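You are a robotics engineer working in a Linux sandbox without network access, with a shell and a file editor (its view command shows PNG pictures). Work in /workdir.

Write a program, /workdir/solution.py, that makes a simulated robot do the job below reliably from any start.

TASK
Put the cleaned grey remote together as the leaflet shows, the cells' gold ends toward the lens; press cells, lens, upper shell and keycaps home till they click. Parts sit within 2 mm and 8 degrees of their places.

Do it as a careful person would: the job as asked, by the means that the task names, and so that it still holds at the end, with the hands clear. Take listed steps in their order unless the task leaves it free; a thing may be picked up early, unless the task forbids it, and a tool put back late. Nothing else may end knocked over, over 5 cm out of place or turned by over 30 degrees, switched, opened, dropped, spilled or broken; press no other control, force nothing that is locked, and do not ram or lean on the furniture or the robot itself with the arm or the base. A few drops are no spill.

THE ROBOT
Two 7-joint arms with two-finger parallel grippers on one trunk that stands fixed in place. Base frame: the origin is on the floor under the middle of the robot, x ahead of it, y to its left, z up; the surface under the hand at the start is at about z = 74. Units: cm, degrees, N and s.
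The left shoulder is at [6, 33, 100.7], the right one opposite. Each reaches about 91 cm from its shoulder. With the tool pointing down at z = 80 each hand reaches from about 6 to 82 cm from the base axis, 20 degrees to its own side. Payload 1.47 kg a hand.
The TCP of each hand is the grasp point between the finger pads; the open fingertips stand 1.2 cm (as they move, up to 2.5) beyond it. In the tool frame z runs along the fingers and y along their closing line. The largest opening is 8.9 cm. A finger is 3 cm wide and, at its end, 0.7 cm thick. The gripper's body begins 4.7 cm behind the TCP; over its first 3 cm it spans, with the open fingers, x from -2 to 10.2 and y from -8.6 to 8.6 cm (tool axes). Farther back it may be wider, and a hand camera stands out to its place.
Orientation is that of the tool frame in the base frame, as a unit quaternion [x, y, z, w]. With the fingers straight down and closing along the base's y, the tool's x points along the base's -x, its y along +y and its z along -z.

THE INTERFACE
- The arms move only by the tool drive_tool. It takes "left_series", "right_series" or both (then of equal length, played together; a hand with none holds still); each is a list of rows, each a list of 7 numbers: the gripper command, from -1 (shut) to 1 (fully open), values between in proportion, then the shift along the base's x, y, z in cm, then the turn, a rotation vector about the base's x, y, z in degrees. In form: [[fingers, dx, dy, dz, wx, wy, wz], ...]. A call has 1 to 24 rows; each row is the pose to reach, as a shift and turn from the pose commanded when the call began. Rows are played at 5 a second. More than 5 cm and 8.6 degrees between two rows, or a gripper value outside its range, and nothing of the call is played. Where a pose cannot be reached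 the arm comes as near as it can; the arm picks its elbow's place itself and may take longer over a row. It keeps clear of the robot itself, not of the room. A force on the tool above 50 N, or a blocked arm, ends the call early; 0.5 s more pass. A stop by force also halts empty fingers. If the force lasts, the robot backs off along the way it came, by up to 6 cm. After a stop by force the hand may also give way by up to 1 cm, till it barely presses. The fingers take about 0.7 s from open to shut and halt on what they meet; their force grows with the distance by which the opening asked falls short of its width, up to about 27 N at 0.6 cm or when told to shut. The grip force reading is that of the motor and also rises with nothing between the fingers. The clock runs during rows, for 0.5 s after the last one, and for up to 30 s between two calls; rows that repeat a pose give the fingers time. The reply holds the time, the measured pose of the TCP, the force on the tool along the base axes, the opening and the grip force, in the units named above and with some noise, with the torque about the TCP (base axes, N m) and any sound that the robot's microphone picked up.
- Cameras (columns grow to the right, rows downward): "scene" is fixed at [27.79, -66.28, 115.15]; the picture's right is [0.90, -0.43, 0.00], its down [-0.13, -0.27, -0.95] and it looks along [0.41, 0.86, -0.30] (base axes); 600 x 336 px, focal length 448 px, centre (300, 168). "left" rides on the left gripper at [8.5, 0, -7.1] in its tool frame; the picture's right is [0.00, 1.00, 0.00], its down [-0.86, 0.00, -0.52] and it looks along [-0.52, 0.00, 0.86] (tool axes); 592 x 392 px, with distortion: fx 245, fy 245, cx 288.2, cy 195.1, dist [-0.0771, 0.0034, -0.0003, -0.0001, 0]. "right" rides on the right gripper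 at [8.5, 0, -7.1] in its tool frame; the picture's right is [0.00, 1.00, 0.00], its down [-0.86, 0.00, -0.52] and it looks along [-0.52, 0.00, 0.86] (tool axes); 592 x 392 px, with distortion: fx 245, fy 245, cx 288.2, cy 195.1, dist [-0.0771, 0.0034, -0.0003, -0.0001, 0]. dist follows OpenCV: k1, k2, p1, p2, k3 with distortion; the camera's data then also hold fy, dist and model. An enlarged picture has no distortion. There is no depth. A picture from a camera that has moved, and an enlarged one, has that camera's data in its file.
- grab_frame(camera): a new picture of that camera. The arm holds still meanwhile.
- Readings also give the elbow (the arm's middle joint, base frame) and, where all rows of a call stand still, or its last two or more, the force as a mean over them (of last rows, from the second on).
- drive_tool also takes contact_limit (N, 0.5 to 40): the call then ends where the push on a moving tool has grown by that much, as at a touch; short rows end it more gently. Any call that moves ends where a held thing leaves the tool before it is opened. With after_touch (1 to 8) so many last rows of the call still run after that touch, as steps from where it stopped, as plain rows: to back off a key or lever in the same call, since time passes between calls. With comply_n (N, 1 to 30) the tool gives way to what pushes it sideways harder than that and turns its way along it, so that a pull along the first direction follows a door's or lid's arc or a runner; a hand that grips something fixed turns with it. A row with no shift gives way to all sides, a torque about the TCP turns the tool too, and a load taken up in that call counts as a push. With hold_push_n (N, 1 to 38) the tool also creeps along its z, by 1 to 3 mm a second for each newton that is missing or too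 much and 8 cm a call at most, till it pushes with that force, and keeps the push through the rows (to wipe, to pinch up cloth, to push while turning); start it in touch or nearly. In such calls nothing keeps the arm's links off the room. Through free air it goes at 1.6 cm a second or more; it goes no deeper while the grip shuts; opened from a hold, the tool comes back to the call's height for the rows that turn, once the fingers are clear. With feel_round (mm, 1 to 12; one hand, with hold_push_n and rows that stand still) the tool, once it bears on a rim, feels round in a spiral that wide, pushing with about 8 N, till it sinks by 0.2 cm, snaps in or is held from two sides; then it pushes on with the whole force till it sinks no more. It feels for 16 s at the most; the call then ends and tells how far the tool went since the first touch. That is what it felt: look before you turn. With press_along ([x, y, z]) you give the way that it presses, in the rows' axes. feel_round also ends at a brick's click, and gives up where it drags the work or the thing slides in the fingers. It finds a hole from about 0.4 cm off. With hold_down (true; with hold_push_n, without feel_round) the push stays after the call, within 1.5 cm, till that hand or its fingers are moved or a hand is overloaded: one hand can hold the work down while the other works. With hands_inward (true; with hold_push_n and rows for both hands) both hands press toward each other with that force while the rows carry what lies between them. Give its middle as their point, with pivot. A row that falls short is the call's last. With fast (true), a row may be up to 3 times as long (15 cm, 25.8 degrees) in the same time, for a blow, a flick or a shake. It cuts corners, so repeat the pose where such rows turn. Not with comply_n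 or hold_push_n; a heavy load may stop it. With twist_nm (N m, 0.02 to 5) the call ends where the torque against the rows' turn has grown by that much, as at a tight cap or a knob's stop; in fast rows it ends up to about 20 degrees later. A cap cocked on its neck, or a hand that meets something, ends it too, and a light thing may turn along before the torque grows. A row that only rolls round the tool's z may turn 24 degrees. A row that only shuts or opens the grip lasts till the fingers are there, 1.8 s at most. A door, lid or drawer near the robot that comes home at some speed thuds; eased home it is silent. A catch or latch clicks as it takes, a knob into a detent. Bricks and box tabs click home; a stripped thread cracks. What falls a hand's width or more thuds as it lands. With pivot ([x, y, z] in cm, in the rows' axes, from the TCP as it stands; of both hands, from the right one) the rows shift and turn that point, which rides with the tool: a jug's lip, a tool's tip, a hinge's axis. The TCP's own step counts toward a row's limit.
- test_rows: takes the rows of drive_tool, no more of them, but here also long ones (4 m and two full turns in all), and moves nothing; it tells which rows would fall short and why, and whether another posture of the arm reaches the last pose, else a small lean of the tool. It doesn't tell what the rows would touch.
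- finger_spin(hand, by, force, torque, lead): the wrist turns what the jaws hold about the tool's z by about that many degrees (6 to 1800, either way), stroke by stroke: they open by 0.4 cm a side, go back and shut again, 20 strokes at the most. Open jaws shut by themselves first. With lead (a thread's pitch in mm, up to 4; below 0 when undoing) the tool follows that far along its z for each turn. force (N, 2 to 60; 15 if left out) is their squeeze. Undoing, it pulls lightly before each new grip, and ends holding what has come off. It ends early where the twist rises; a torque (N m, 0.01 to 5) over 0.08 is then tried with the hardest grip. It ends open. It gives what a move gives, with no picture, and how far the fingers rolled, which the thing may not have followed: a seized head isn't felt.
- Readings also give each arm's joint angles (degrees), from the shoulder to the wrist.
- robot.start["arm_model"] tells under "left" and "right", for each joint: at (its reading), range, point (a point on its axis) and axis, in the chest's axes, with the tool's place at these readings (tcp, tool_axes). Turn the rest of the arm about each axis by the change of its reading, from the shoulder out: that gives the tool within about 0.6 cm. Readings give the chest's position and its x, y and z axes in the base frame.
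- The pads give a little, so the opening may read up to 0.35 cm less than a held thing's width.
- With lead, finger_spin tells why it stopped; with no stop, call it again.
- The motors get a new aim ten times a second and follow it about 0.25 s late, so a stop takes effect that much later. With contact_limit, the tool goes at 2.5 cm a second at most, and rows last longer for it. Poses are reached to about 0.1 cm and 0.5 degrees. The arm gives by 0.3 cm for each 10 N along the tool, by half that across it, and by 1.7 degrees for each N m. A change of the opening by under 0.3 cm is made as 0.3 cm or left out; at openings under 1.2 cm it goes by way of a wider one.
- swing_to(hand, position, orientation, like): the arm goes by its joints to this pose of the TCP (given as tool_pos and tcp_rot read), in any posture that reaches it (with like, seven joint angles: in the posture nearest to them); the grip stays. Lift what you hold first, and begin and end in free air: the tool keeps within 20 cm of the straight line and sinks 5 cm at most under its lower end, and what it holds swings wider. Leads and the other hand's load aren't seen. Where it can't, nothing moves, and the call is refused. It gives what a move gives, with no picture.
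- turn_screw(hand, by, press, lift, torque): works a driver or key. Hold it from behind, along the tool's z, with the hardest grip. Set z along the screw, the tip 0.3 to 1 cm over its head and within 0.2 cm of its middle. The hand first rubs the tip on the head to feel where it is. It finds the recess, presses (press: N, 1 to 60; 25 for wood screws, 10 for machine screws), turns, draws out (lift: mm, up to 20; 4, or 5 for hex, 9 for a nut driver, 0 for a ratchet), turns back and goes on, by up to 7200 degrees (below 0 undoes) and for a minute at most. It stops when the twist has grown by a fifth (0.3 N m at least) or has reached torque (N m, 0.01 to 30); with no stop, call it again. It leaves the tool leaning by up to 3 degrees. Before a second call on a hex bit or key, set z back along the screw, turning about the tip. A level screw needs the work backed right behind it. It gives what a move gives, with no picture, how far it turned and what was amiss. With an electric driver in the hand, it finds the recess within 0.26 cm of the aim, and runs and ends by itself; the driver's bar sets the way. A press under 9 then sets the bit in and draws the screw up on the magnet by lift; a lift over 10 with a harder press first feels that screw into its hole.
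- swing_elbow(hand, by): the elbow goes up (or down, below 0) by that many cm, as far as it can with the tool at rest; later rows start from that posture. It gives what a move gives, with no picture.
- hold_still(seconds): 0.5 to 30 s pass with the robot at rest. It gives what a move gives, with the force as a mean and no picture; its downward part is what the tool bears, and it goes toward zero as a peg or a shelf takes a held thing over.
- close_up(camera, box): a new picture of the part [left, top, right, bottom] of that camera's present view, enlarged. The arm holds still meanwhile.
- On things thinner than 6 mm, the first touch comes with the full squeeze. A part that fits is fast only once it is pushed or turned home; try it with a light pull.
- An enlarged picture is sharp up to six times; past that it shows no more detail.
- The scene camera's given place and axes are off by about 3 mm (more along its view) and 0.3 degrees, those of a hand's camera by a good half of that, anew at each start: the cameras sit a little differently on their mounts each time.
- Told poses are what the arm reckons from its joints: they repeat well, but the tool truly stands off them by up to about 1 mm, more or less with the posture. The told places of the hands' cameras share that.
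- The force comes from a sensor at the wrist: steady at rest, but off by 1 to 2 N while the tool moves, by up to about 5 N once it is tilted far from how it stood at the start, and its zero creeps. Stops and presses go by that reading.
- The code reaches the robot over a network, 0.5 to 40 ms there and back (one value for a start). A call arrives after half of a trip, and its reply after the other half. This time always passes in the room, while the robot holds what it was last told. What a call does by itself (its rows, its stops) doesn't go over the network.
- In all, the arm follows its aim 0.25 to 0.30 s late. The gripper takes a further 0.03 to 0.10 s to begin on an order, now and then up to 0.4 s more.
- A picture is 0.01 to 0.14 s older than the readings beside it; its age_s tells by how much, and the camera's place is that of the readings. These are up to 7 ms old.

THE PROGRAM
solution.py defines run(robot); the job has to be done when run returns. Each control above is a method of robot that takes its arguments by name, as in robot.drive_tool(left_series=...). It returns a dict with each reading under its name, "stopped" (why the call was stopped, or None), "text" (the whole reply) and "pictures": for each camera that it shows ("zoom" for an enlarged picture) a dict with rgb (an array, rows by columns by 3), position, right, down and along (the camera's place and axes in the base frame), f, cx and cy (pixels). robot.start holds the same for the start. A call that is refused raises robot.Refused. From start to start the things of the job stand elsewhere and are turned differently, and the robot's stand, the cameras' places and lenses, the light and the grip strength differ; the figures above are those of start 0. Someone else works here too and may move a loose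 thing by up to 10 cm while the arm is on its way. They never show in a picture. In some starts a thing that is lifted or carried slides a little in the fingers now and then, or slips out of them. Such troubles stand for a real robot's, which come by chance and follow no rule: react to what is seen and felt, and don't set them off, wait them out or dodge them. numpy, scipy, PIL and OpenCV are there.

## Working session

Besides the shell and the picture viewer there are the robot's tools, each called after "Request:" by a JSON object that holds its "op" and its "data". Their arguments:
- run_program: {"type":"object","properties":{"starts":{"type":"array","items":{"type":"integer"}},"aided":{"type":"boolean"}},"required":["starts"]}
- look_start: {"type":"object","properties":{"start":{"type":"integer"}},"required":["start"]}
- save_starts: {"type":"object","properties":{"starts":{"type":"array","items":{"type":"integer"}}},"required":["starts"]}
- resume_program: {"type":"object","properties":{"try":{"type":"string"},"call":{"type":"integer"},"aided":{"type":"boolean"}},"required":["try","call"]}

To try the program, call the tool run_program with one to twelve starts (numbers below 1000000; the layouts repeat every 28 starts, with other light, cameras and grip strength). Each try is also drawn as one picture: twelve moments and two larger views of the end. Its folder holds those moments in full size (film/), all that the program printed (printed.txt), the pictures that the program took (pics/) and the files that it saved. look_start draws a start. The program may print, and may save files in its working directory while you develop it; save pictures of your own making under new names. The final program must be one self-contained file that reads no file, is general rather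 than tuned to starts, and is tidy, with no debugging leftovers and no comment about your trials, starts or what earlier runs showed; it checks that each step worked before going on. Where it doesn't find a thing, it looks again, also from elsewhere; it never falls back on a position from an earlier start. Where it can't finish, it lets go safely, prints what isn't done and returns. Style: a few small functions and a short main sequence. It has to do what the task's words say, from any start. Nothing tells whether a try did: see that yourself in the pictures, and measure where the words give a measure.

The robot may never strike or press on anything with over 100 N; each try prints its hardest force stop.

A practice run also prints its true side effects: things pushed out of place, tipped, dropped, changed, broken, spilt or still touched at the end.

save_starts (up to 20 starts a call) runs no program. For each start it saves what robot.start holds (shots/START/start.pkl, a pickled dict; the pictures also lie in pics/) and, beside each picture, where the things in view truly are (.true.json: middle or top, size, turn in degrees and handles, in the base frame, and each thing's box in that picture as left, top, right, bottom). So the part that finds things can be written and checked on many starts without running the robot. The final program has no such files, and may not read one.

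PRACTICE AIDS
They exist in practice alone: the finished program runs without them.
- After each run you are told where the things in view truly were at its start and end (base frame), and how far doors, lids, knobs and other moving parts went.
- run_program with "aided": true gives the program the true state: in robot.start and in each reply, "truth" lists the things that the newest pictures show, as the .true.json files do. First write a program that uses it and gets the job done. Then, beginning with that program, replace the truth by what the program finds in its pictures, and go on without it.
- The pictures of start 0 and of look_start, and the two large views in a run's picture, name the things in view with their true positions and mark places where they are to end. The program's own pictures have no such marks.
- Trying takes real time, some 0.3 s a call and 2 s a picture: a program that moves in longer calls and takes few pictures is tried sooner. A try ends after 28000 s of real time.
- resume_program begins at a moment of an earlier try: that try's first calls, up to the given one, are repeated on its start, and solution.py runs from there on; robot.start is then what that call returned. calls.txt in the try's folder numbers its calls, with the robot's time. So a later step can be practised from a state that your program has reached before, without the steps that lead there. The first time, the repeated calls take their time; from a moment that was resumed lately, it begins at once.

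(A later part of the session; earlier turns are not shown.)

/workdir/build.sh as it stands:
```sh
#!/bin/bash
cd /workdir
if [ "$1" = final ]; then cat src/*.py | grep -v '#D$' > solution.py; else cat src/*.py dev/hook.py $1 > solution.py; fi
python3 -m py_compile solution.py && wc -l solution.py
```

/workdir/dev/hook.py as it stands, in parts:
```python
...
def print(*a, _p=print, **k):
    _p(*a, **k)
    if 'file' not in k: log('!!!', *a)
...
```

```bash
cd /workdir && cat src/6_job.py
```

```text
# ---------------------------------------------------------------- the workplace

PARK = {'left': pose([36, 45, 102]) @ DOWN, 'right': pose([36, -45, 102]) @ DOWN}
UNLIKELY = 10       # doubt from which a thing is taken to be there only after a look at it


class Thing:
    """A loose thing: a patch of colour or a guess at first, a shape with its pose after a close look."""

    def __init__(self, colour, block, shape=None, frame=None):
        self.colour, self.block, self.shape, self.pose = colour, block, shape, frame
        self.known, self.doubt, self.origin = False, 0, None

    @property
    def place(self):
        return (self.block.min(0) + self.block.max(0)) / 2

    def distance(self, point):
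        """How far a point lies beside it, seen from above."""
        return -cv2.pointPolygonTest(cv2.convexHull(self.block[:, :2].astype(np.float32)), point[:2].tolist(), True)

    def put_at(self, shape, frame):
        self.shape, self.pose, self.block = shape, frame, put(frame, shape.points)
        self.known, self.doubt = True, min(0, self.doubt)

    def forget(self, frame):
        """Marks it for a new look, at or below a pose."""
        points = put(frame, self.shape.points)
        self.block = prism(points, np.clip(points[:, 2].max() - MAT, 0.2, 2.7))
        self.pose, self.known, self.doubt = frame, False, -1


def prism(outline, top):
    """The body between an outline on the work mat and a height above it."""
    flat = cv2.convexHull(outline[:, :2].astype(np.float32))[:, 0]
    return np.vstack([np.insert(flat, 2, z, 1) for z in (MAT, MAT + top)])


class Workplace:
    """Both arms, and what their cameras have found on the table."""

    def __init__(self, robot):
        self.arms = {side: Arm(robot, side) for side in SHOULDER}
        self.arm = self.arms['left']
        self.mat = self.remote = None
        self.fixed, self.things, self.seated = [], [], []
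        self.origins = {}               # where each big part was first found

    @property
    def clicked(self):
        """Whether a click was heard since a part was last picked up."""
        return any(arm.clicked for arm in self.arms.values())

    def relief(self, but=None):
        blocks = self.fixed + [t.block for t in self.things + self.seated if t is not but and t.doubt < UNLIKELY]
        return Relief(blocks + ([] if self.mat is None else [put(self.mat, WORK_MAT.points)]))

    def use(self, side):
        """Gives the work to one arm; the other one stands back."""
        for arm in self.arms.values():
            if arm.side != side and norm(arm.tool - PARK[arm.side]) > 1:
                travel(arm, PARK[arm.side], self.relief())
        self.arm = self.arms[side]
        return self.arm

    def scan(self, side):
        """Pictures of one half of the table. The fingers and the mat's colour also gauge the camera."""
        arm, views, mounts = self.use(side), [], []
        arm.grip(5)
        rows = [(50, 12), (59, 23), (69, 33)]
        for (x, tilt), y in zip(rows + rows[::-1], np.repeat([33, 11], 3) * np.sign(SHOULDER[side][1])):
            tools = pose([x, y, 106] + RANDOM.uniform(-2, 2, (12, 3))) @ spin(Y, -tilt) @ DOWN @ pose(-CAMERA)
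            travel(arm, tools[postures(side, tools)[1].argmin()], self.relief())
            views.append(arm.snap(put(arm.tool, [CAMERA + [-7, 0, 32.3]])[0], 12).without())
            if self.mat is None and x != 59:
                close = arm.snap(put(arm.tool, [[1, 0, 1]])[0], 2.6).from_hand()
                mounts.append(arm.camera - fit([close], finger_edges, np.eye(4), [0.3] * 3 + [0.01] * 3, (0.45,), 1e-4).pose[:3, 3])
        if mounts:
            arm.camera = np.median(mounts, 0)
            arm.gain = np.float32(TEAL / np.median(np.vstack([view.rgb[view.mask('teal')] for view in views]), 0))
            log('gauge', side, arm.camera - CAMERA, np.ptp(mounts, axis=0), 1 / arm.gain)  #D
        return views

    def survey(self):
        """Takes stock of the table anew."""
        views = [view for side in sorted(SHOULDER, key=lambda s: s != self.arm.side) for view in self.scan(side)]
        mat, big = regions(views)
        if len(mat) < 10000:
            return print('the work mat is not to be seen')
        first, self.things = self.mat is None, []
        if first:
            self.mat = rectangle(mat, (TABLE + MAT) / 2)
        for outline, area in big:
            log('region', outline.mean(0), {c: round(a) for c, a in area.items()})  #D
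            if outline[:, 0].mean() > self.mat[0, 3] + 14 and area['green'] < area['any'] / 2:
                self.fixed += [prism(outline, 0) + [0.56 * k, 0, k] for k in range(26)] * first     # the leaflet leans back
            else:
                self.list_big(outline, area)
        self.list_small(views)
        log('spots', ' '.join(f'{t.colour}{t.place[:2].round(1)}{t.doubt:.1f}' for t in self.things if t.doubt < 10))  #D

    def list_big(self, outline, area):
        """Lists each big part whose colour shows in a region. Those at the remote or far off the mat are unlikely."""
        for part in STEPS[len(self.seated):]:
            if part.shape.big and area[part.colour] > 25:
                shape = LOWER if part.shape is UPPER and self.remote is None and area['any'] > 117 else part.shape
                thing = Thing(part.colour, prism(outline, 2.1), shape, rectangle(outline, MAT + 0.8 * (shape is not LOWER)))
                at_remote = self.remote is not None and thing.distance(self.remote[:3, 3]) < 0
                thing.doubt = abs(np.log(area[part.colour] / np.prod(shape.size[:2])))
                thing.doubt += UNLIKELY * (at_remote or off_mat(self.mat, thing.place) > 4)
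                self.things.append(thing)

    def list_small(self, views):
        """Lists the small patches of the parts' colours. Those on something else or in its shadow are unlikely."""
        ground = self.relief()
        for colour in sorted({part.colour for part in STEPS if not part.shape.big}):
            found = [patch for view in views for patch in patches(view, colour, MAT + 0.65) if 0.3 < patch[1] < 12]
            for outline, area in sorted(found, key=lambda patch: -patch[1]):
                thing = Thing(colour, prism(outline, 1.45))
                below = np.percentile(ground.at(outline), 90 if colour == 'black' else 50) - MAT
                thing.doubt = abs(np.log(area / 3)) + off_mat(self.mat, thing.place) / 5 + UNLIKELY * (below > 0.2)
                if below < 4 and thing.place[1] > -48 and all(
                        norm(other.place - thing.place) > 1.7 for other in self.things if other.colour == colour):
                    self.things.append(thing)

    def look(self, point, distance, slant, span, earlier):
        """A close-up of a point, by the arm that has the easier way to it."""
        relief = self.relief()
        options = {side: viewpoint(arm, point, distance, slant, earlier, relief) for side, arm in self.arms.items()}
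        side = min(options, key=lambda s: options[s][0] + 2 * (s != self.arm.side))
        if np.isinf(options[side][0]):
            raise Trouble('it lies out of reach')
        travel(self.use(side), options[side][1], relief)
        return self.arm.snap(point, span).without()

    def examine_big(self, thing):
        """Finds the pose of a shell, the circuit board or the key mat."""
        shape, near, views = thing.shape, thing.place, []
        for count in range(1, 5):
            views.append(self.look(near, 27, 22, 9.5, views))
            if count > 1:
                best, rival = locate_big(shape, thing.colour, views, thing.pose)
                near = best.pose[:3, 3]
                log('big', shape.size, best.pose[:3, 3], f'q {best.share:.2f} ev {best.evidence:.0f} {rival.evidence:.0f}')  #D
                if best.share > 0.62 and best.evidence > rival.evidence + 10:
                    break
        keep(views, shape, best)  #D
        if best.share > 0.5:
            thing.put_at(shape, at_rest(views, shape, best.pose))
            thing.origin = self.origins.setdefault(shape, thing.pose)
            compare(thing)  #D

    def examine_small(self, thing):
        """Looks at a patch from several sides, until it is plain what lies there and which way up."""
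        shapes = list(dict.fromkeys(p.shape for p in STEPS if p.colour == thing.colour and not p.shape.big))
        twins = [t.block for t in self.things + self.seated if t.known and t.colour == thing.colour and not t.shape.big]
        near, views = thing.place, []
        for count in range(1, 6):
            views.append(self.look(near, 16, 42, 1.1 + 0.7 * shapes[0].size.max(), views).without(twins))
            if not any(area > 0.25 for _, area in patches(views[0], thing.colour, near[2])):
                log('absent', thing.colour, near)  #D
                return
            near = middle(views, thing.colour, near)
            if count > 1:
                fits = [(f, shape) for shape in shapes for f in locate(shape, thing.colour, views, near, thing.pose)]
                best, shape = max(fits, key=lambda pair: pair[0].evidence)
                rivals = [f.evidence for f, s in fits if s is not shape or angle(f.pose[:3, 2], best.pose[:3, 2]) > 30]
                log('small', thing.colour, shape.size, f'n {count} tilt {angle(best.pose[:3, 2], Z):.0f} q {best.share:.2f} ev {best.evidence:.0f} {max(rivals, default=0):.0f}')  #D
                if best.evidence > max(rivals, default=0) + 20 and best.share > 0.62 or count > 2 and best.share < 0.5:
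                    break
        keep(views, shape, best)  #D
        if best.share > 0.55 and all(norm(t.place - best.pose[:3, 3]) > 0.7 for t in self.things + self.seated if t.known):
            frame = at_rest(views, shape, best.pose)
            thing.put_at(shape, frame @ spin(Z, np.degrees(np.arctan2(frame[2, 1], frame[2, 0])) * shape.round))
            thing.origin = frame
            compare(thing)  #D
            self.note_surroundings(thing, views)

    def note_surroundings(self, thing, views):
        """Drops the patches that a part explains; notes the chocks and the mat's edge near it."""
        own = Relief([put(thing.pose, thing.shape.points * (1 + 0.7 / thing.shape.size))])
        self.things = [t for t in self.things if t.shape or own.at(t.place) == TABLE]
        views = [view.without([thing.block]) for view in views]
        self.mat = fit(views, WORK_MAT.edges, self.remote @ pose([0, 0, (TABLE - MAT) / 2]) @ spin(Z, 90),
                       [0.2, 0.2, 0.01, 0.01, 0.01, 0.3], (0.35,)).pose
        for view in views:
            for outline, area in patches(view, 'black', MAT + 0.17):
                speck = outline.mean(0)
                if 0.04 < area < 0.5 and (abs(put(inv(self.mat), [speck])[0, :2]) < WORK_MAT.size[:2] / 2 - 1).all() \
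                        and norm(speck - self.remote[:3, 3]) > 10:
                    self.fixed.append(disc(0.5, MAT + 0.33, speck[:2]))

    def examine(self, thing):
        """Gets to know a thing, or strikes it off the list."""
        if thing in self.things and not thing.known:
            try:
                (self.examine_big if thing.shape and thing.shape.big else self.examine_small)(thing)
            except Trouble as trouble:
                print(f'something {thing.colour}: {trouble}')
            if not thing.known:
                self.things.remove(thing)

    def find(self, shape, colour):
        """A loose thing of this kind, with its pose and those of its close neighbours known."""
        for search in range(4):
            if search:
                self.survey()
            for thing in sorted(self.things, key=lambda t: t.doubt):
                if thing.colour == colour and (thing.shape is shape or not (thing.shape or shape.big)) \
                        and (thing.doubt < UNLIKELY or search):
                    self.examine(thing)
                if thing.known and (thing.shape, thing.colour) == (shape, colour):
                    for other in sorted(self.things, key=lambda t: t.colour != 'gold'):
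                        room = min(shape.size.max() / 2, 3) + 1.6 + CELL.size[2] * 0.7 * (other.colour == 'gold')
                        if other.doubt < UNLIKELY and shape is not LOWER and other.distance(thing.place) < room:
                            self.examine(other)
                    return thing
        raise Lost('a part is nowhere to be seen')

    def find_remote(self):
        shell = self.find(LOWER, 'grey')
        self.things.remove(shell)
        self.remote = shell.pose
        self.fixed += [put(self.remote, block) for block in LOWER.blocks]


# ---------------------------------------------------------------- the job

ENTRY = 1.5         # height over its goal from which a hand goes down slowly


def descend(arm, goal, beyond, force, way=-Z):
    """Goes gently to a pose and `beyond` it, unless it touches something; tells how far short it ends."""
    arm.line(pose(-ENTRY * way) @ goal, step=0.5, contact_limit=6)
    if not arm.stopped:
        arm.settle(pose(-ENTRY * way) @ goal)
        arm.line(pose(beyond * way) @ goal, step=0.1, contact_limit=force)
    log('descend', (arm.tool - goal)[:3, 3], arm.force, arm.stopped)  #D
    return (goal - arm.tool)[:3, 3] @ way


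def pick(place, move):
    """Takes a part, after a last look at it from above."""
    arm, thing, shape = place.use(move.side), move.thing, move.thing.shape
    across = move.pick[:3, 1]
    way = unit(across * across[2] - Z)
    arm.grip(move.width + 2 * move.slack)
    travel(arm, pose(-HOVER * way) @ move.pick, place.relief())
    view = arm.snap(thing.place, 1.2 + 0.4 * shape.size.max()).without()
    seen = fit([view], shape.edges, thing.pose, FLAT, (0.3, 0.1))
    log('relook', between(thing.pose, seen.pose)[:3], f'q {seen.share:.2f}')  #D
    keep([view], shape, seen)  #D
    if seen.share < 0.5 or norm(between(thing.pose, seen.pose)) > 0.4:
        raise Trouble('it no longer lies where it was')
    goal = seen.pose @ inv(thing.pose) @ move.pick
    grounded = shape.thin and place.relief(thing).gap(move.pick[None], finger_points(move.width, move.slack))[0] < 0.15
    if descend(arm, goal, 0.2 * grounded, 3, way) > 0.2:
        raise Trouble('the fingers met something on their way down')
    arm.grip(0)
    log('closed', arm.opening, arm.force)  #D
    if not -0.4 < arm.opening - move.width < 0.25:
        arm.grip(max(move.width, arm.opening) + 2 * move.slack)
        raise Trouble('the fingers missed it')
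    arm.load = move._replace(grip=move.grip @ pose((inv(goal) @ arm.tool)[:3, 3] * [1, 0, 1]))
    thing.doubt = UNLIKELY
    if shape.thin and abs(thing.block[:, 2].min() - MAT - SUPPORT) < 0.1:
        place.fixed += [prism(put(thing.pose, block), SUPPORT) for block in SUPPORTS]
    arm.shift(-HOVER * way, step=1)
    for either in place.arms.values():
        either.clicked = False


def in_hand(arm):
    """Pose of the held part in the tool frame, as the hand's camera sees it."""
    shape, guess = arm.load.thing.shape, inv(arm.load.grip)
    view = arm.snap(put(arm.tool, [guess[:3, 3] + 2 * X * shape.big])[0], 0.9 + 0.33 * shape.size.max()).without().from_hand()
    firm = fit([view], shape.edges, guess, [0.1, 0.02, 0.05, 0.3, 1, 0.3], (0.2, 0.1), 0.05)
    slid = fit([view], shape.edges, guess, [0.3, 0.02, 0.3, 0.3, 8, 0.3], (0.6, 0.3, 0.12), 0.05)
    seen = slid if slid.share > firm.share + 0.06 else firm
    log('in hand', between(guess, firm.pose)[:3], f'q {firm.share:.2f}', between(guess, slid.pose)[:3], f'pitch {np.degrees(between(guess, slid.pose)[4]):.1f} q {slid.share:.2f}')  #D
    if seen is slid: log('SLID')  #D
    keep([view], shape, seen)  #D
    if seen.share < 0.5:
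        raise Trouble('it has shifted in the fingers')
    arm.load = arm.load._replace(grip=inv(seen.pose))
    return seen.pose


def sight_remote(place, part, move):
    """The remote's pose as the camera sees it from where the hand will bring the part."""
    arm = place.use(move.side)
    arm.grip(move.width + 2 * move.slack)
    travel(arm, pose(HOVER * Z) @ move.place, place.relief())
    upper = [thing for thing in place.seated if thing.shape is UPPER]
    shape, guess = (UPPER, upper[0].pose) if upper else (LOWER, place.remote)
    hidden = [thing.block for thing in place.seated[place.seated.index(upper[0]) + 1 if upper else 0:] + [move.thing]]
    view = arm.snap((place.remote @ part.seat)[:3, 3], 7 if part.shape.big else 4).without(hidden)
    seen = fit([view], shape.edges, guess, [0.15, 0.15, 0.003, 0.02, 0.02, 0.4], (0.3, 0.1))
    log('remote', between(guess, seen.pose)[:3], np.degrees(between(guess, seen.pose)[3:]), f'q {seen.share:.2f} d {seen.shifts[0, 2]:.2f}')  #D
    keep([view], shape, seen)  #D
    if seen.share < 0.42:
        raise Trouble('its seat is not to be made out')
    return seen.pose @ inv(guess) @ place.remote


def carry_crosswise(arm, goal, relief):
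    """Takes a plate across the row of parts, so that it would fall onto them and not into a gap between."""
    ways = pose([arm.tool[:3, 3], goal[:3, 3]], (spin(Z, [90, -90]) @ goal)[:, None, :3, :3])
    strains = [postures(arm.side, way)[1].max() + norm(way[0] - arm.tool) for way in ways]
    if np.isfinite(min(strains)) and norm((goal - arm.tool)[:2, 3]) > 3:
        for tool in ways[np.argmin(strains)]:
            travel(arm, tool, relief)


def let_go(arm):
    width = arm.load.width
    arm.unload()
    arm.grip(width + 0.55)
    arm.shift(HOVER * Z, step=1)


def insert(place, part, remote):
    """Sets the held part into its seat in the remote as sighted."""
    arm, relief = place.arm, place.relief()
    if part.shape.thin:
        carry_crosswise(arm, pose(HOVER * Z) @ arm.load.place, relief)
    travel(arm, pose(HOVER * Z) @ arm.load.place, relief)
    for offset in (0, 0.09, -0.09, 0.17, -0.17):        # along the line of sight, where the camera is least sure
        tools = pose(part.proud * Z) @ place.remote @ part.seat @ part.shape.turns @ inv(in_hand(arm))
        goal = min(tools, key=lambda tool: norm((tool - arm.tool)[:3, :3]))
        rest = max(0, -relief.gap(goal[None], finger_points(arm.load.width, 0))[0])
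        goal = pose(offset * unit(goal[:3, 0] * [1, 1, 0])) @ remote @ inv(place.remote) @ goal
        if np.isinf(postures(arm.side, goal[None])[1][0]):
            break
        short = descend(arm, goal, 0.3, 2.5)
        log('short', round(short, 2), 'rest', round(rest, 2))  #D
        if short < min(rest, part.drop + 0.1) + 0.2:
            return let_go(arm)
        arm.shift(HOVER * Z, step=1)
    raise Trouble('it does not go into its seat')


def poise(place, point, relief):
    """Brings the shut fingers of either hand over a point; tells the tool pose that would touch it."""
    options = []
    for side, arm in place.arms.items():
        costs, tools = pressing(side, point, place.remote[:3, :3], relief)
        costs += norm(tools[:, :3, :3] - arm.tool[:3, :3], axis=(1, 2)) / 2 + 2 * (arm is not place.arm)
        options.append((costs.min(), side, tools[costs.argmin()]))
    cost, side, goal = min(options)
    if np.isinf(cost):
        raise Trouble('it lies out of reach')
    place.use(side).grip(0)
    travel(place.arm, pose(2.2 * Z) @ goal, relief)
    return goal


def press(place, part, seat, relief):
    """Presses a part home until it clicks, and only lightly while it stands higher than it should."""
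    goal = poise(place, np.r_[seat[:2, 3], put(seat, part.shape.points)[:, 2].max() + part.proud], relief)
    arm, rest = place.arm, place.arm.force
    descend(arm, goal, 0.4, 3)
    way, depth = -Z - 0.27 * unit((seat[:3, 3] - SHOULDER[arm.side]) * [1, 1, 0]), 0       # the arm gives outward
    while not place.clicked and depth < 3 and norm(arm.force - rest) < (40 if arm.tool[2, 3] < goal[2, 3] + 0.3 else 12):
        arm.shift(0.25 * way)
        depth += 0.25
    log('pressed', place.clicked, (arm.tool - goal)[:3, 3], arm.force - rest, depth)  #D
    arm.shift(-depth * way + HOVER * Z, step=1)
    if not place.clicked:
        raise Trouble('it does not click home')


def drag(place, thing):
    """Slides a part that cannot be gripped along under the fingertips."""
    relief, top = place.relief(thing), thing.block[:, 2].max()
    stroke = dragging(thing, relief, place.mat)
    log('!!! DRAG', thing.colour, thing.place, stroke)  #D
    goal = poise(place, np.r_[thing.place[:2], top], relief)
    arm, rest = place.arm, place.arm.force
    descend(arm, goal, top - thing.place[2], 2)
    start, steps = arm.tool[:3, 3], int(norm(stroke) + 0.6)
    for _ in range(steps):
        arm.shift(stroke / steps, step=0.35, hold_push_n=3)
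        log('drag', arm.tool[:3, 3] - start, arm.force - rest)  #D
        if norm((arm.force - rest)[:2]) > 4.5 or arm.tool[2, 3] < start[2] - 0.5:      # caught, or slid off
            break
    arm.shift(HOVER * Z, step=1)
    for other in place.things:
        if other.known and other is not thing and other.distance(thing.place) < 3:
            other.forget(other.pose)
    thing.forget(pose(0.85 * (arm.tool[:3, 3] - start) * [1, 1, 0]) @ thing.pose)


def lay_down(place, part, goal=None):
    """Lays the held part on a free spot."""
    arm, move, relief = place.arm, place.arm.load, place.relief()
    cost, seat = 0, place.remote @ part.seat
    if goal is None:
        cost, _, goal = laying(arm.side, part, move.width, move.grip[None], np.zeros(1), relief, move.thing.origin, seat)
    if np.isfinite(cost):
        travel(arm, pose(HOVER * Z) @ goal, relief)
        descend(arm, goal, 0.4, 2)
    let_go(arm)


def in_seat(part, frame, seat):
    off = put(frame @ part.shape.turns, part.shape.points) - put(seat, part.shape.points)
    log('in seat?', min(off, key=norm).min(0), min(off, key=norm).max(0)) if norm((frame - seat)[:3, 3]) < 2 else 0  #D
    beside, above = (0.45, 0.3) if part.shape.big else (0.3, 0.25)
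    return ((norm(off[..., :2], axis=2) < beside) & (off[..., 2] < part.proud + above)).all(1).any()


def advance(place, part, thing, mishaps):
    """Brings a part one move nearer to its seat, and tells whether it is known to be home."""
    seat = place.remote @ part.seat
    if not in_seat(part, thing.pose, seat):
        move = plan(part, thing, seat, place.relief(thing), place.arm.side, 0.4 * mishaps)
        if move is None or RANDOM.random() < 0.1 * (mishaps - 2):
            drag(place, thing)
            return False
        log('PLAN', part.name, move.side, f'cost {move.cost:.1f} w {move.width} direct {move.direct}', inv(move.grip)[:3, 3], f'tilts {angle(move.pick[:3, 2], -Z):.0f} {angle(move.place[:3, 2], -Z):.0f}')  #D
        if not move.direct:
            pick(place, move)
            lay_down(place, part, move.place)
            return False
        remote = sight_remote(place, part, move)
        pick(place, move)
        insert(place, part, remote)
        seat = remote @ part.seat
        if not part.proud:
            return False
    if part.proud:
        press(place, part, seat, place.relief(thing))
    return True


def assemble(place, part):
    """Brings one part home, from wherever it lies or comes to lie."""
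    mishaps, stuck = 0, False
    for _ in range(16):
        thing = None
        try:
            if stuck:
                place.arm.shift(HOVER * Z, step=1)
            stuck = False
            if place.arm.load:
                lay_down(place, part)
            thing = place.find(part.shape, part.colour)
            if advance(place, part, thing, mishaps):
                thing.put_at(part.shape, place.remote @ part.seat)
                place.seated.append(place.things.pop(place.things.index(thing)))
                log('HOME', part.name)  #D
                return
        except Trouble as trouble:
            print(f'{part.name}: {trouble}')
            mishaps, stuck = mishaps + 1, True
            if thing and thing.known and not place.arm.load:
                thing.forget(thing.pose)
    raise Lost(f'the {part.name} cannot be fitted')


def withdraw(place):
    """Lays down what is still held, and takes both hands back to where they began."""
    try:
        if place.arm.load:
            lay_down(place, STEPS[len(place.seated)])
        final(place)  #D
        for arm in sorted(place.arms.values(), key=lambda arm: arm is not place.arm):
            travel(arm, arm.home, place.relief())
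    except Trouble as trouble:
        print('on the way back:', trouble)


def run(robot):
    place = Workplace(robot)
    try:
        place.find_remote()
        for part in STEPS:
            assemble(place, part)
    except (Lost, Trouble) as trouble:
        print(f'{trouble}; not done:', ', '.join(part.name for part in STEPS[len(place.seated):]))
    withdraw(place)
```

```bash
cd /workdir && cat dev/hook.py dev/inject.py lg.py st.py bl.py ks.py; ls runs | tail -5
```

```text
# ---- development only
import pickle, time as _time, traceback as _tb
np.set_printoptions(precision=2, suppress=True, linewidth=250)
_S = dict(truth=[], t=0, n=0, k=0)
_LOG = open('dev.log', 'w')
def log(*a):
    print(f"[{_S['n']} {_S['t']:.0f}s]", *a, file=_LOG, flush=True)
def print(*a, _p=print, **k):
    _p(*a, **k)
    if 'file' not in k: log('!!!', *a)
def compare(thing):
    T = [t for t in _S['truth'] if norm(np.array(t['centre']) - thing.pose[:3, 3]) < 3]
    if T:
        t = min(T, key=lambda t: norm(np.array(t['centre']) - thing.pose[:3, 3]))
        log('   truth', t['name'], t['centre'], 'err', thing.pose[:3, 3] - t['centre'], 'tilt', t['tilt'], round(angle(thing.pose[:3, 2], Z)))
    else: log('   at', thing.pose[:3, 3], 'tilt', round(angle(thing.pose[:3, 2], Z)))
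def keep(views, shape, f):
    ims = []
    for v, s in zip(views, f.shifts):
        v = v.shifted(s)
        im = (255 * np.clip(v.rgb / np.percentile(v.rgb, 99.7), 0, 1) ** 0.7).astype(np.uint8)
        im[v.clear == 0] = im[v.clear == 0] * 0.6
        P, _ = shape.edges(v, f.pose)
        for u in v.project(put(f.pose, P)):
            if abs(u).max() < 5000: cv2.circle(im, tuple(np.round(u).astype(int).tolist()), 1, (0, 255, 255), -1)
        ims.append(cv2.resize(im, (592, 392)))
    cv2.imwrite(f"k{_S['n']:04d}.jpg", np.hstack(ims)[..., ::-1])
class _Robot:
    def __init__(s, robot): s._r = robot; s.start = robot.start; s.Refused = robot.Refused
    def __getattr__(s, name):
        def call(**k):
            r = getattr(s._r, name)(**k); _S['n'] += 1; _S['t'] = r.get('time_s', _S['t'])
            if r.get('truth'): _S['truth'] = r['truth']
            if r.get('heard'): log('   heard', r['heard'])
            if r.get('stopped') and 'contact_limit' not in k: log('   STOP', name, r['stopped'])
            if name == 'close_up':
                a = _S['place'].arms[k['camera']]
                _S.setdefault('pics', []).append(dict(n=_S['n'], point=_S['point'], side=a.side, tool=a.tool, opening=a.opening, camera=a.camera, gain=a.gain, load=a.load and a.load.grip, truth=r.get('truth')))
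            return r
        return call
_init = Workplace.__init__
def _i(self, robot): _init(self, robot); _S['place'] = self
Workplace.__init__ = _i
_snap = Arm.snap
def _s(self, point, span): _S['point'] = point; return _snap(self, point, span)
Arm.snap = _s
_run = run
def run(robot):
    t0 = _time.time()
    try: _run(_Robot(robot))
    except Exception: print(_tb.format_exc())
    pickle.dump(_S.get('pics'), open('pics.pkl', 'wb'))
    print('seated', len(_S['place'].seated), 'calls', _S['n'], 'robot s', round(_S['t']), 'real s', round(_time.time() - t0))
def final(place):
    try:
        v = place.look(place.remote[:3, 3] + 2 * Z, 24, 25, 7, [])
        keep([v], UPPER, Fit(place.remote @ pose([0, 0, 1.95]), 0, 0, np.zeros((1, 3))))
        import os; os.rename(f"k{_S['n']:04d}.jpg", 'k9999.jpg')
    except Exception as e: print('final', e)


# ---- fault injection (development only)
_R = np.random.default_rng()
_DONE = set()
P_BIG, P_SMALL = 1.0, 0.15
_insert, _travel = insert, travel
_F = dict(leg=None)
def insert(place, part, remote):
    key = len(place.seated); _F['leg'] = None
    if key not in _DONE:
        _DONE.add(key)
        if _R.random() < (P_BIG if part.shape.big else P_SMALL):
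            _F.update(leg=_R.choice([0, 1, 1, 2]) if part.shape.thin else 0, part=part, place=place)
    try: return _insert(place, part, remote)
    finally: _F['leg'] = None
def travel(arm, goal, relief):
    if _F['leg'] is not None and arm.load:
        _F['leg'] -= 1
        if _F['leg'] < 0:
            _F['leg'] = None; part = _F['part']
            f = _R.uniform(0, 1) ** (1 if part.shape.big else 0.4)
            mid = tool_at(arm.side, (arm.joints + f * (postures(arm.side, goal[None])[0][0] - arm.joints))[None])[0]
            mid[2, 3] = max(mid[2, 3], min(arm.tool[2, 3], goal[2, 3]))
            _travel(arm, mid, relief)
            log('!!! INJECT', part.name, f'{f:.2f}', (arm.held[:3, 3] - _F['place'].remote[:3, 3]), f'yaw {angle(arm.held[:3, 0], X):.0f}')
            c = float(np.clip((arm.load.width + 0.5) / WIDE * 2 - 1, -1, 1))
            arm.robot.drive_tool(**{arm.side + '_series': [[c, 0, 0, 0, 0, 0, 0]] * 3})
            arm.shift([0, 0, 0], rest=3)
    return _travel(arm, goal, relief)
import sys,glob,re
for run in sorted(sum([glob.glob('/workdir/runs/'+a+'*') for a in sys.argv[1:]],[])):
    L=open(run+'/dev.log').read().split('\n'); print('==',run.split('/')[-1]); prev=''; tries=0
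    for l in L:
        b=re.sub(r' \d+s\]',']',l); b=re.sub(r'\s+',' ',b).replace('[ ','['); show=False
        if '!!!' in l or 'REFUSED' in l or 'STOP' in l or 'absent' in l or 'direct False' in l or 'thud' in l: show=True
        if 'SLID' in l: b=prev; show=True
        m=re.search(r'truth .* err \[(.*)\] tilt (\S+) (\d+)',l)
        if m:
            e=max(abs(float(x)) for x in m[1].split()); n=re.search(r' n (\d)',prev)
            if e>0.2 or ('cell' not in l and abs(float(m[2])-float(m[3]))>4) or (n and int(n[1])>3): show=True; b=re.sub(r'small \w+ \[.*?\]','',prev)+b[b.index(']')+1:].replace(' keycap','')
        if re.search(r'\] short',l):
            tries+=1; sh.append(l.split()[3])
        if 'PLAN' in l: tries=0; sh=[]; name=' '.join(l.split()[3:5])
        if ('] HOME' in l) and tries>1: show=True; b=b[:b.index(']')+1]+f' {name} shorts '+' '.join(sh)
        if 'spots' in l and len(sys.argv)>1 and int(l[1:l.index(' ')])>60: show=True; b=b[:b.index(']')+1]+' survey'
        if show: print(b[:170])
        prev=re.sub(r'\s+',' ',re.sub(r' \d+s\]',']',l)).replace('[ ','[')
import sys,glob,re,numpy as np,collections
np.set_printoptions(precision=2,suppress=True,linewidth=200)
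D=collections.defaultdict(list)
def vec(s): return [float(x) for x in s.split()]
for run in sorted(sum([glob.glob('/workdir/runs/'+a+'*') for a in sys.argv[1:]],[])):
    tag=run.split('start')[-1]; name=''
    for l in open(run+'/dev.log'):
        m=re.match(r'\[(\d+) \S+ +(.*)',l)
        if not m: continue
        n,b=m[1],m[2]; t=f'{tag}:{n}'
        if b.startswith('PLAN'): name=b.split()[1]; name='cap' if 'keycap' in b else name; first=True
        V=[vec(x) for x in re.findall(r'\[([-\d. e]+)\]',b)] if not b.startswith('spots') else []
        q=[float(x) for x in re.findall(r' q ([\d.]+)',b)]
        if b.startswith('relook'): D['relook q',name].append((q[0],t))
        if b.startswith('relook'): D['relook off',name].append((-np.hypot(*V[0][:2]),t))
        if b.startswith('in hand'): D['hand q',name].append((max(q),t))
        if b.startswith('remote'): D['remote q',name].append((q[0],t)); D['remote off',name].append((-np.hypot(*V[0][:2]),t))
        if b.startswith('big'): D['big q',b.split(']')[0]].append((q[0],t))
        if b.startswith('small'): D['small q',b.split()[1]].append((q[0],t))
for k in sorted(D):
    v=sorted(D[k]); print(*k,len(v),'med %.2f'%v[len(v)//2][0],' '.join(f'{a:.2f}@{t}' for a,t in v[:4]))
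import sys,glob,re
for a in sys.argv[2:]:
  for run in sorted(glob.glob('/workdir/runs/'+a+'*')):
    print('==',run.split('/')[-1]); on=False; k=0
    for l in open(run+'/dev.log'):
        b=re.sub(r'\s+',' ',re.sub(r' \d+s\]',']',l)).replace('[ ','[').replace('circuit board','board').replace('green board','board').replace('cream ','').replace('!!! ','').replace('direct ','')
        b=re.sub(r'(\d\.\d\d)\d+',r'\1',b)
        if 'INJECT' in b or 'slipped' in b: on=True
        if 'HOME' in b: on=False
        if on and re.search(r'INJECT|DRAG|PLAN|truth|closed|STOP|: the|: it|absent|seat\?',b) and 'slipped' not in b:
            if re.search(sys.argv[1],b) or 'closed' in b or 'STOP' in b or 'DRAG' in b:
                k+=1
                if k<34: print(b[:125])
import sys,glob,cv2,numpy as np
run=glob.glob('/workdir/runs/'+sys.argv[1]+'*')[0] if '/' not in sys.argv[1] else sys.argv[1]
cols=int(sys.argv[2]); sc=float(sys.argv[3]); ims=[]
for n in sys.argv[4:]:
    im=cv2.imread(f'{run}/k{int(n):04d}.jpg')
    for k in range(im.shape[1]//592):
        t=im[:,k*592:(k+1)*592].copy(); cv2.putText(t,n,(5,25),0,0.8,(0,255,255),2); ims.append(cv2.resize(t,None,fx=sc,fy=sc,interpolation=cv2.INTER_AREA))
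h,w=ims[0].shape[:2]; M=np.zeros((h*((len(ims)+cols-1)//cols),w*cols,3),np.uint8)
for k,i in enumerate(ims): M[k//cols*h:k//cols*h+h,k%cols*w:k%cols*w+w]=i
cv2.imwrite('/tmp/a.png',M)
025_start140
025_start152
025_start154
025_start156
025_start160
```

```bash
cd /workdir && ./build.sh && python3 -c "
for s in (170,171,174,177,178,179,181,183,185,186,189,191): print(s, s%28)"
```

```text
1443 solution.py
170 2
171 3
174 6
177 9
178 10
179 11
181 13
183 15
185 17
186 18
189 21
191 23
```

Request:
{"op": "run_program", "data": {"starts": [170,171,174,177,179,183,189,191], "aided": true}}

```text
start 170: the program ran to its end; ended at 1078 s after 854 calls; force stops 0; side effects: none; picture: runs/026_start170/film.png
truly, at the start (base frame, cm): green circuit board middle [67.0, 28.0, 75.7], turned -90.0 degrees; cream key mat middle [67.0, 36.0, 75.7], turned -90.0 degrees; black and gold cell middle [72.0, -8.6, 75.4], turned -32.0 degrees; black and gold cell middle [78.4, -1.0, 75.4], turned -107.0 degrees; dark red lens middle [55.3, -20.1, 75.3], turned 114.0 degrees; upper remote shell middle [67.0, 19.8, 75.6], turned -90.0 degrees; round red keycap middle [59.0, -2.5, 75.5], turned -90.0 degrees; round black keycap middle [64.0, -6.5, 75.5], turned -90.0 degrees; long blue keycap middle [72.7, -1.0, 75.5], turned -71.0 degrees; long green keycap middle [69.7, -23.3, 74.6], turned 97.0 degrees; square orange keycap middle [59.0, -11.0, 75.5], turned -90.0 degrees; square yellow keycap middle [64.0, 2.0, 75.5], turned -90.0 degrees; round white keycap middle [59.0, 2.0, 75.5], turned -90.0 degrees; round white keycap middle [68.2, -2.0, 75.5], turned -90.0 degrees; round white keycap middle [64.5, -11.0, 75.5], turned -90.0 degrees; round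 white keycap middle [75.4, -22.8, 74.8], turned -9.0 degrees
truly, at the end (base frame, cm): green circuit board middle [67.0, 10.0, 76.5], turned -90.0 degrees; cream key mat middle [67.0, 10.0, 76.7], turned -90.0 degrees; black and gold cell middle [64.0, 8.9, 75.7], turned -90.0 degrees; black and gold cell middle [64.0, 11.1, 75.7], turned -90.0 degrees; dark red lens middle [75.4, 10.0, 75.6], turned 90.0 degrees; upper remote shell middle [67.0, 10.0, 76.9], turned -90.0 degrees; round red keycap middle [73.9, 11.4, 77.9], turned -76.0 degrees; round black keycap middle [73.9, 8.6, 77.9], turned -78.0 degrees; long blue keycap middle [70.2, 11.4, 77.9], turned -89.0 degrees; long green keycap middle [70.2, 8.6, 77.9], turned 90.0 degrees; square orange keycap middle [66.1, 11.4, 77.9], turned -90.0 degrees; square yellow keycap middle [66.1, 8.6, 77.9], turned -90.0 degrees; round white keycap middle [63.3, 8.6, 77.9], turned -81.0 degrees; round white keycap middle [63.3, 11.4, 77.9], turned -69.0 degrees; round white keycap middle [60.5, 11.4, 77.9], turned -65.0 degrees; round white keycap middle [60.5, 8.6, 77.9], turned 96.0 degrees
seated 16 calls 854 robot s 1078 real s 1383

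start 171: the program ran to its end; ended at 1069 s after 845 calls; force stops 0; side effects: none; picture: runs/026_start171/film.png
truly, at the start (base frame, cm): green circuit board middle [57.0, 33.0, 75.7], turned -90.0 degrees; cream key mat middle [57.0, 41.0, 75.7], turned -90.0 degrees; black and gold cell middle [65.0, -10.1, 75.4], turned -83.0 degrees; black and gold cell middle [63.4, -12.4, 75.4], turned -118.0 degrees; dark red lens middle [64.4, -17.9, 74.4], turned 170.0 degrees; upper remote shell middle [57.0, 24.8, 75.6], turned -90.0 degrees; round red keycap middle [49.0, 2.5, 75.5], turned -90.0 degrees; round black keycap middle [54.0, -1.5, 75.5], turned -90.0 degrees; long blue keycap middle [67.7, 7.6, 75.5], turned 65.0 degrees; long green keycap middle [70.8, -15.1, 74.7], turned 61.0 degrees; square orange keycap middle [49.0, -6.0, 75.5], turned -90.0 degrees; square yellow keycap middle [54.0, 7.0, 75.5], turned -90.0 degrees; round white keycap middle [49.0, 7.0, 75.5], turned -90.0 degrees; round white keycap middle [58.2, 3.0, 75.5], turned -90.0 degrees; round white keycap middle [54.5, -6.0, 75.5], turned -90.0 degrees; round white keycap middle [63.2, -2.5, 75.5], turned 79.0 degrees
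truly, at the end (base frame, cm): green circuit board middle [56.9, 15.1, 76.5], turned -90.0 degrees; cream key mat middle [57.0, 15.1, 76.7], turned -90.0 degrees; black and gold cell middle [54.0, 16.1, 75.7], turned -90.0 degrees; dark red lens middle [65.4, 15.0, 75.6], turned -88.0 degrees; upper remote shell middle [57.0, 15.0, 76.9], turned -90.0 degrees; round red keycap middle [63.9, 16.4, 77.9], turned -73.0 degrees; round black keycap middle [63.9, 13.6, 77.9], turned -73.0 degrees; long blue keycap middle [60.2, 16.4, 77.9], turned 90.0 degrees; long green keycap middle [60.2, 13.6, 77.9], turned 90.0 degrees; square orange keycap middle [56.1, 16.4, 77.9], turned -90.0 degrees; square yellow keycap middle [56.1, 13.6, 77.9], turned -90.0 degrees; round white keycap middle [50.5, 13.6, 77.9], turned -79.0 degrees; round white keycap middle [50.5, 16.4, 77.9], turned -78.0 degrees; round white keycap middle [53.3, 16.4, 77.9], turned -65.0 degrees; round white keycap middle [53.3, 13.6, 77.9], turned 92.0 degrees; lower remote shell middle [57.0, 15.0, 75.9], turned -90.0 degrees
seated 16 calls 845 robot s 1069 real s 1384

start 174: the program ran to its end; ended at 936 s after 731 calls; force stops 0; side effects: none; picture: runs/026_start174/film.png
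truly, at the start (base frame, cm): green circuit board middle [62.0, 23.0, 75.7], turned -90.0 degrees; cream key mat middle [62.0, 31.0, 75.7], turned -90.0 degrees; black and gold cell middle [69.5, -9.7, 75.4], turned -110.0 degrees; black and gold cell middle [71.0, -19.2, 75.4], turned -140.0 degrees; dark red lens middle [70.1, -1.2, 75.3], turned -36.0 degrees; upper remote shell middle [62.0, 14.8, 75.6], turned -90.0 degrees; round red keycap middle [54.0, -7.5, 75.5], turned -90.0 degrees; round black keycap middle [59.0, -11.5, 75.5], turned -90.0 degrees; long blue keycap middle [53.8, -26.9, 74.6], turned 96.0 degrees; long green keycap middle [74.7, -26.1, 75.3], turned 73.0 degrees; square orange keycap middle [54.0, -16.0, 75.5], turned -90.0 degrees; square yellow keycap middle [59.0, -3.0, 75.5], turned -90.0 degrees; round white keycap middle [54.0, -3.0, 75.5], turned -90.0 degrees; round white keycap middle [63.2, -7.0, 75.5], turned -90.0 degrees; round white keycap middle [59.5, -16.0, 75.5], turned -90.0 degrees; round white keycap middle [70.0, -24.3, 75.5], turned -78.0 degrees
truly, at the end (base frame, cm): green circuit board middle [61.9, 5.0, 76.5], turned -91.0 degrees; cream key mat middle [61.9, 5.0, 76.7], turned -91.0 degrees; black and gold cell middle [59.0, 3.9, 75.7], turned -90.0 degrees; black and gold cell middle [59.0, 6.1, 75.7], turned -90.0 degrees; upper remote shell middle [62.0, 5.0, 76.9], turned -90.0 degrees; round red keycap middle [68.9, 6.4, 77.9], turned -58.0 degrees; round black keycap middle [68.9, 3.6, 77.9], turned -78.0 degrees; long blue keycap middle [65.2, 6.4, 77.9], turned 90.0 degrees; long green keycap middle [65.2, 3.6, 77.9], turned 89.0 degrees; square orange keycap middle [61.1, 6.4, 77.9],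 turned -90.0 degrees; square yellow keycap middle [61.1, 3.6, 77.9], turned -90.0 degrees; round white keycap middle [58.3, 6.4, 77.9], turned -113.0 degrees; round white keycap middle [55.5, 3.6, 77.9], turned -100.0 degrees; round white keycap middle [58.3, 3.6, 77.9], turned -92.0 degrees; round white keycap middle [55.5, 6.4, 77.9], turned -69.0 degrees
seated 16 calls 731 robot s 936 real s 1290

start 177: the program ran to its end; ended at 567 s after 433 calls; force stops 0; side effects: none; picture: runs/026_start177/film.png
truly, at the start (base frame, cm): green circuit board middle [62.0, 23.0, 75.7], turned -90.0 degrees; cream key mat middle [62.0, 31.0, 75.7], turned -90.0 degrees; black and gold cell middle [69.4, -9.4, 75.4], turned 52.0 degrees; black and gold cell middle [69.0, -26.7, 75.2], turned 178.0 degrees; dark red lens middle [64.4, -24.2, 75.3], turned 156.0 degrees; upper remote shell middle [62.0, 14.8, 75.6], turned -90.0 degrees; round red keycap middle [54.0, -7.5, 75.5], turned -90.0 degrees; round black keycap middle [59.0, -11.5, 75.5], turned -90.0 degrees; long blue keycap middle [73.0, 24.8, 75.5], turned 91.0 degrees; long green keycap middle [56.1, -24.4, 75.5], turned -97.0 degrees; square orange keycap middle [54.0, -16.0, 75.5], turned -90.0 degrees; square yellow keycap middle [59.0, -3.0, 75.5], turned -90.0 degrees; round white keycap middle [54.0, -3.0, 75.5], turned -90.0 degrees; round white keycap middle [63.2, -7.0, 75.5], turned -90.0 degrees; round white keycap middle [59.5, -16.0, 75.5], turned -90.0 degrees; round white keycap middle [73.8, -21.8, 75.5], turned -30.0 degrees
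truly, at the end (base frame, cm): green circuit board middle [62.0, 23.0, 75.7], turned -90.0 degrees; cream key mat middle [62.0, 31.0, 75.7], turned -90.0 degrees; black and gold cell middle [40.1, 15.0, 74.5], turned -126.0 degrees; black and gold cell middle [69.0, -26.7, 75.2], turned 178.0 degrees; dark red lens middle [64.4, -24.2, 75.3], turned 156.0 degrees; upper remote shell middle [62.0, 14.8, 75.6], turned -90.0 degrees; round red keycap middle [54.0, -7.5, 75.5], turned -90.0 degrees; round black keycap middle [59.0, -11.5, 75.5], turned -90.0 degrees; long blue keycap middle [73.0, 24.8, 75.5], turned 91.0 degrees; long green keycap middle [56.1, -24.4, 75.5], turned -97.0 degrees; square orange keycap middle [54.0, -16.0, 75.5], turned -90.0 degrees; square yellow keycap middle [59.0, -3.0, 75.5], turned -90.0 degrees; round white keycap middle [54.0, -3.0, 75.5], turned -90.0 degrees; round white keycap middle [63.2, -7.0, 75.5], turned -90.0 degrees; round white keycap middle [59.5, -16.0, 75.5], turned -90.0 degrees; round white keycap middle [73.8, -21.8, 75.5], turned -30.0 degrees
the cell cannot be fitted; not done: cell, cell, lens, circuit board, key mat, upper shell, black keycap, red keycap, green keycap, blue keycap, yellow keycap, orange keycap, white keycap, white keycap, white keycap, white keycap
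seated 0 calls 433 robot s 567 real s 576

start 179: the program ran to its end; ended at 979 s after 761 calls; force stops 0; side effects: none; picture: runs/026_start179/film.png
truly, at the start (base frame, cm): green circuit board middle [57.0, 23.0, 75.7], turned -90.0 degrees; cream key mat middle [57.0, 31.0, 75.7], turned -90.0 degrees; black and gold cell middle [46.3, -24.0, 75.4], turned 87.0 degrees; black and gold cell middle [59.0, -29.1, 74.5], turned -62.0 degrees; dark red lens middle [70.1, -20.1, 75.0], turned -139.0 degrees; upper remote shell middle [57.0, 14.8, 75.6], turned -90.0 degrees; round red keycap middle [49.0, -7.5, 75.5], turned -90.0 degrees; round black keycap middle [54.0, -11.5, 75.5], turned -90.0 degrees; long blue keycap middle [67.9, -10.9, 75.5], turned 68.0 degrees; long green keycap middle [66.9, -26.6, 75.3], turned -23.0 degrees; square orange keycap middle [49.0, -16.0, 75.5], turned -90.0 degrees; square yellow keycap middle [54.0, -3.0, 75.5], turned -90.0 degrees; round white keycap middle [49.0, -3.0, 75.5], turned -90.0 degrees; round white keycap middle [58.2, -7.0, 75.5], turned -90.0 degrees; round white keycap middle [54.5, -16.0, 75.5], turned -90.0 degrees; round white keycap middle [65.1, -6.3, 75.5], turned -156.0 degrees
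truly, at the end (base frame, cm): green circuit board middle [56.9, 5.0, 76.5], turned -90.0 degrees; cream key mat middle [57.0, 5.0, 76.7], turned -90.0 degrees; black and gold cell middle [54.0, 3.9, 75.7], turned -90.0 degrees; black and gold cell middle [54.0, 6.1, 75.7], turned -90.0 degrees; upper remote shell middle [57.0, 5.0, 76.9], turned -90.0 degrees; round red keycap middle [63.9, 6.4, 77.9], turned -61.0 degrees; round black keycap middle [63.9, 3.6, 77.9], turned -71.0 degrees; long blue keycap middle [60.2, 6.4, 77.9], turned 91.0 degrees; long green keycap middle [60.2, 3.6, 77.9], turned -90.0 degrees; square orange keycap middle [56.1, 6.4, 77.9], turned -89.0 degrees; square yellow keycap middle [56.1, 3.6, 77.9], turned -90.0 degrees; round white keycap middle [53.3, 6.4, 77.9], turned -115.0 degrees; round white keycap middle [50.5, 6.4, 77.9], turned -95.0 degrees; round white keycap middle [53.3, 3.6, 77.9], turned -98.0 degrees; round white keycap middle [50.5, 3.6, 77.9], turned -167.0 degrees; lower remote shell middle [57.0, 5.0, 75.9], turned -90.0 degrees
seated 16 calls 761 robot s 979 real s 1287

start 183: the program ran to its end; ended at 1118 s after 887 calls; force stops 0; side effects: none; picture: runs/026_start183/film.png
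truly, at the start (base frame, cm): green circuit board middle [57.0, 28.0, 75.7], turned -90.0 degrees; cream key mat middle [57.0, 36.0, 75.7], turned -90.0 degrees; black and gold cell middle [52.4, -20.7, 75.4], turned -54.0 degrees; black and gold cell middle [60.6, -17.9, 75.4], turned 46.0 degrees; dark red lens middle [46.5, -22.3, 74.4], turned 159.0 degrees; upper remote shell middle [57.0, 19.8, 75.6], turned -90.0 degrees; round red keycap middle [49.0, -2.5, 75.5], turned -90.0 degrees; round black keycap middle [54.0, -6.5, 75.5], turned -90.0 degrees; long blue keycap middle [67.6, -16.3, 75.5], turned -176.0 degrees; long green keycap middle [68.1, -2.3, 75.5], turned 26.0 degrees; square orange keycap middle [49.0, -11.0, 75.5], turned -90.0 degrees; square yellow keycap middle [54.0, 2.0, 75.5], turned -90.0 degrees; round white keycap middle [49.0, 2.0, 75.5], turned -90.0 degrees; round white keycap middle [58.2, -2.0, 75.5], turned -90.0 degrees; round white keycap middle [54.5, -11.0, 75.5], turned -90.0 degrees; round white keycap middle [71.2, -20.4, 74.6], turned 13.0 degrees
truly, at the end (base frame, cm): green circuit board middle [57.0, 9.9, 76.5], turned -90.0 degrees; cream key mat middle [57.0, 10.0, 76.7], turned -90.0 degrees; black and gold cell middle [54.0, 8.9, 75.7], turned -90.0 degrees; black and gold cell middle [54.0, 11.1, 75.7], turned -90.0 degrees; dark red lens middle [65.4, 10.0, 75.6], turned -92.0 degrees; upper remote shell middle [57.0, 10.0, 76.9], turned -90.0 degrees; round red keycap middle [63.9, 11.4, 77.9], turned -65.0 degrees; round black keycap middle [63.9, 8.6, 77.9], turned -84.0 degrees; long blue keycap middle [60.2, 11.4, 77.9], turned -90.0 degrees; long green keycap middle [60.2, 8.6, 77.9], turned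 90.0 degrees; square orange keycap middle [56.1, 11.4, 77.9], turned -90.0 degrees; square yellow keycap middle [56.1, 8.6, 77.9], turned -90.0 degrees; round white keycap middle [50.5, 8.6, 77.9], turned -82.0 degrees; round white keycap middle [53.3, 11.4, 77.9], turned -109.0 degrees; round white keycap middle [53.3, 8.6, 77.9], turned -94.0 degrees; round white keycap middle [50.5, 11.4, 77.9], turned 138.0 degrees
seated 16 calls 886 robot s 1118 real s 1431

start 189: the program ran to its end; ended at 1008 s after 816 calls; force stops 0; side effects: none; picture: runs/026_start189/film.png
truly, at the start (base frame, cm): green circuit board middle [62.0, 33.0, 75.7], turned -90.0 degrees; cream key mat middle [62.0, 41.0, 75.7], turned -90.0 degrees; black and gold cell middle [75.0, -16.1, 75.1], turned -106.0 degrees; black and gold cell middle [60.7, -12.2, 75.4], turned 130.0 degrees; dark red lens middle [64.2, -16.5, 75.0], turned -89.0 degrees; upper remote shell middle [62.0, 24.8, 75.6], turned -90.0 degrees; round red keycap middle [54.0, 2.5, 75.5], turned -90.0 degrees; round black keycap middle [59.0, -1.5, 75.5], turned -90.0 degrees; long blue keycap middle [73.3, 4.8, 75.5], turned -32.0 degrees; long green keycap middle [49.3, -14.4, 75.3], turned -85.0 degrees; square orange keycap middle [54.0, -6.0, 75.5], turned -90.0 degrees; square yellow keycap middle [59.0, 7.0, 75.5], turned -90.0 degrees; round white keycap middle [54.0, 7.0, 75.5], turned -90.0 degrees; round white keycap middle [63.2, 3.0, 75.5], turned -90.0 degrees; round white keycap middle [59.5, -6.0, 75.5], turned -90.0 degrees; round white keycap middle [53.5, -12.9, 75.5], turned -58.0 degrees
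truly, at the end (base frame, cm): green circuit board middle [62.0, 14.9, 76.5], turned -90.0 degrees; cream key mat middle [61.9, 15.0, 76.7], turned -90.0 degrees; black and gold cell middle [59.0, 16.1, 75.7], turned -90.0 degrees; upper remote shell middle [62.0, 15.0, 76.9], turned -90.0 degrees; round red keycap middle [68.9, 16.4, 77.9], turned -70.0 degrees; round black keycap middle [68.9, 13.6, 77.9], turned -68.0 degrees; long blue keycap middle [65.2, 16.4, 77.9], turned -91.0 degrees; long green keycap middle [65.2, 13.6, 77.9], turned -90.0 degrees; square orange keycap middle [61.1, 16.4, 77.9], turned -90.0 degrees; square yellow keycap middle [61.1, 13.6, 77.9], turned 0.0 degrees; round white keycap middle [55.5, 16.4, 77.9], turned -71.0 degrees; round white keycap middle [58.3, 16.4, 77.9], turned -71.0 degrees; round white keycap middle [58.3, 13.6, 77.9], turned -63.0 degrees; round white keycap middle [55.5, 13.6, 77.9], turned -29.0 degrees; lower remote shell middle [62.0, 15.0, 75.9], turned -90.0 degrees
seated 16 calls 816 robot s 1008 real s 1274

start 191: the program ran to its end; ended at 1114 s after 898 calls; force stops 0; side effects: none; picture: runs/026_start191/film.png
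truly, at the start (base frame, cm): green circuit board middle [67.0, 18.0, 75.7], turned -90.0 degrees; cream key mat middle [67.0, 26.0, 75.7], turned -90.0 degrees; black and gold cell middle [60.7, -29.3, 75.4], turned 67.0 degrees; black and gold cell middle [72.9, -31.6, 75.2], turned -172.0 degrees; dark red lens middle [69.5, -32.1, 74.4], turned 17.0 degrees; upper remote shell middle [67.0, 9.8, 75.6], turned -90.0 degrees; round red keycap middle [59.0, -12.5, 75.5], turned -90.0 degrees; round black keycap middle [64.0, -16.5, 75.5], turned -90.0 degrees; long blue keycap middle [77.0, -19.7, 75.5], turned -118.0 degrees; long green keycap middle [75.8, -25.1, 75.5], turned 177.0 degrees; square orange keycap middle [59.0, -21.0, 75.5], turned -90.0 degrees; square yellow keycap middle [64.0, -8.0, 75.5], turned -90.0 degrees; round white keycap middle [59.0, -8.0, 75.5], turned -90.0 degrees; round white keycap middle [68.2, -12.0, 75.5], turned -90.0 degrees; round white keycap middle [64.5, -21.0, 75.5], turned -90.0 degrees; round white keycap middle [81.0, -27.4, 74.6], turned -112.0 degrees
truly, at the end (base frame, cm): green circuit board middle [66.9, 0.0, 76.5], turned -90.0 degrees; cream key mat middle [67.0, -0.1, 76.7], turned -90.0 degrees; black and gold cell middle [64.0, 1.1, 75.7], turned -90.0 degrees; black and gold cell middle [64.0, -1.1, 75.7], turned -90.0 degrees; dark red lens middle [75.4, 0.0, 75.6], turned 92.0 degrees; upper remote shell middle [67.0, 0.0, 76.9], turned -90.0 degrees; round red keycap middle [73.9, 1.4, 77.9], turned -69.0 degrees; round black keycap middle [73.9, -1.4, 77.9], turned 73.0 degrees; long blue keycap middle [70.2, 1.4, 77.9], turned -90.0 degrees; long green keycap middle [70.2, -1.4, 77.9],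 turned 90.0 degrees; square orange keycap middle [66.1, 1.4, 77.9], turned -89.0 degrees; square yellow keycap middle [66.1, -1.4, 77.9], turned -90.0 degrees; round white keycap middle [60.5, 1.3, 77.9], turned -107.0 degrees; round white keycap middle [63.3, -1.4, 77.9], turned -93.0 degrees; round white keycap middle [63.3, 1.4, 77.9], turned -82.0 degrees; round white keycap middle [60.5, -1.5, 77.9], turned -112.0 degrees
black keycap: it slipped out of the fingers
seated 16 calls 898 robot s 1114 real s 1420
```

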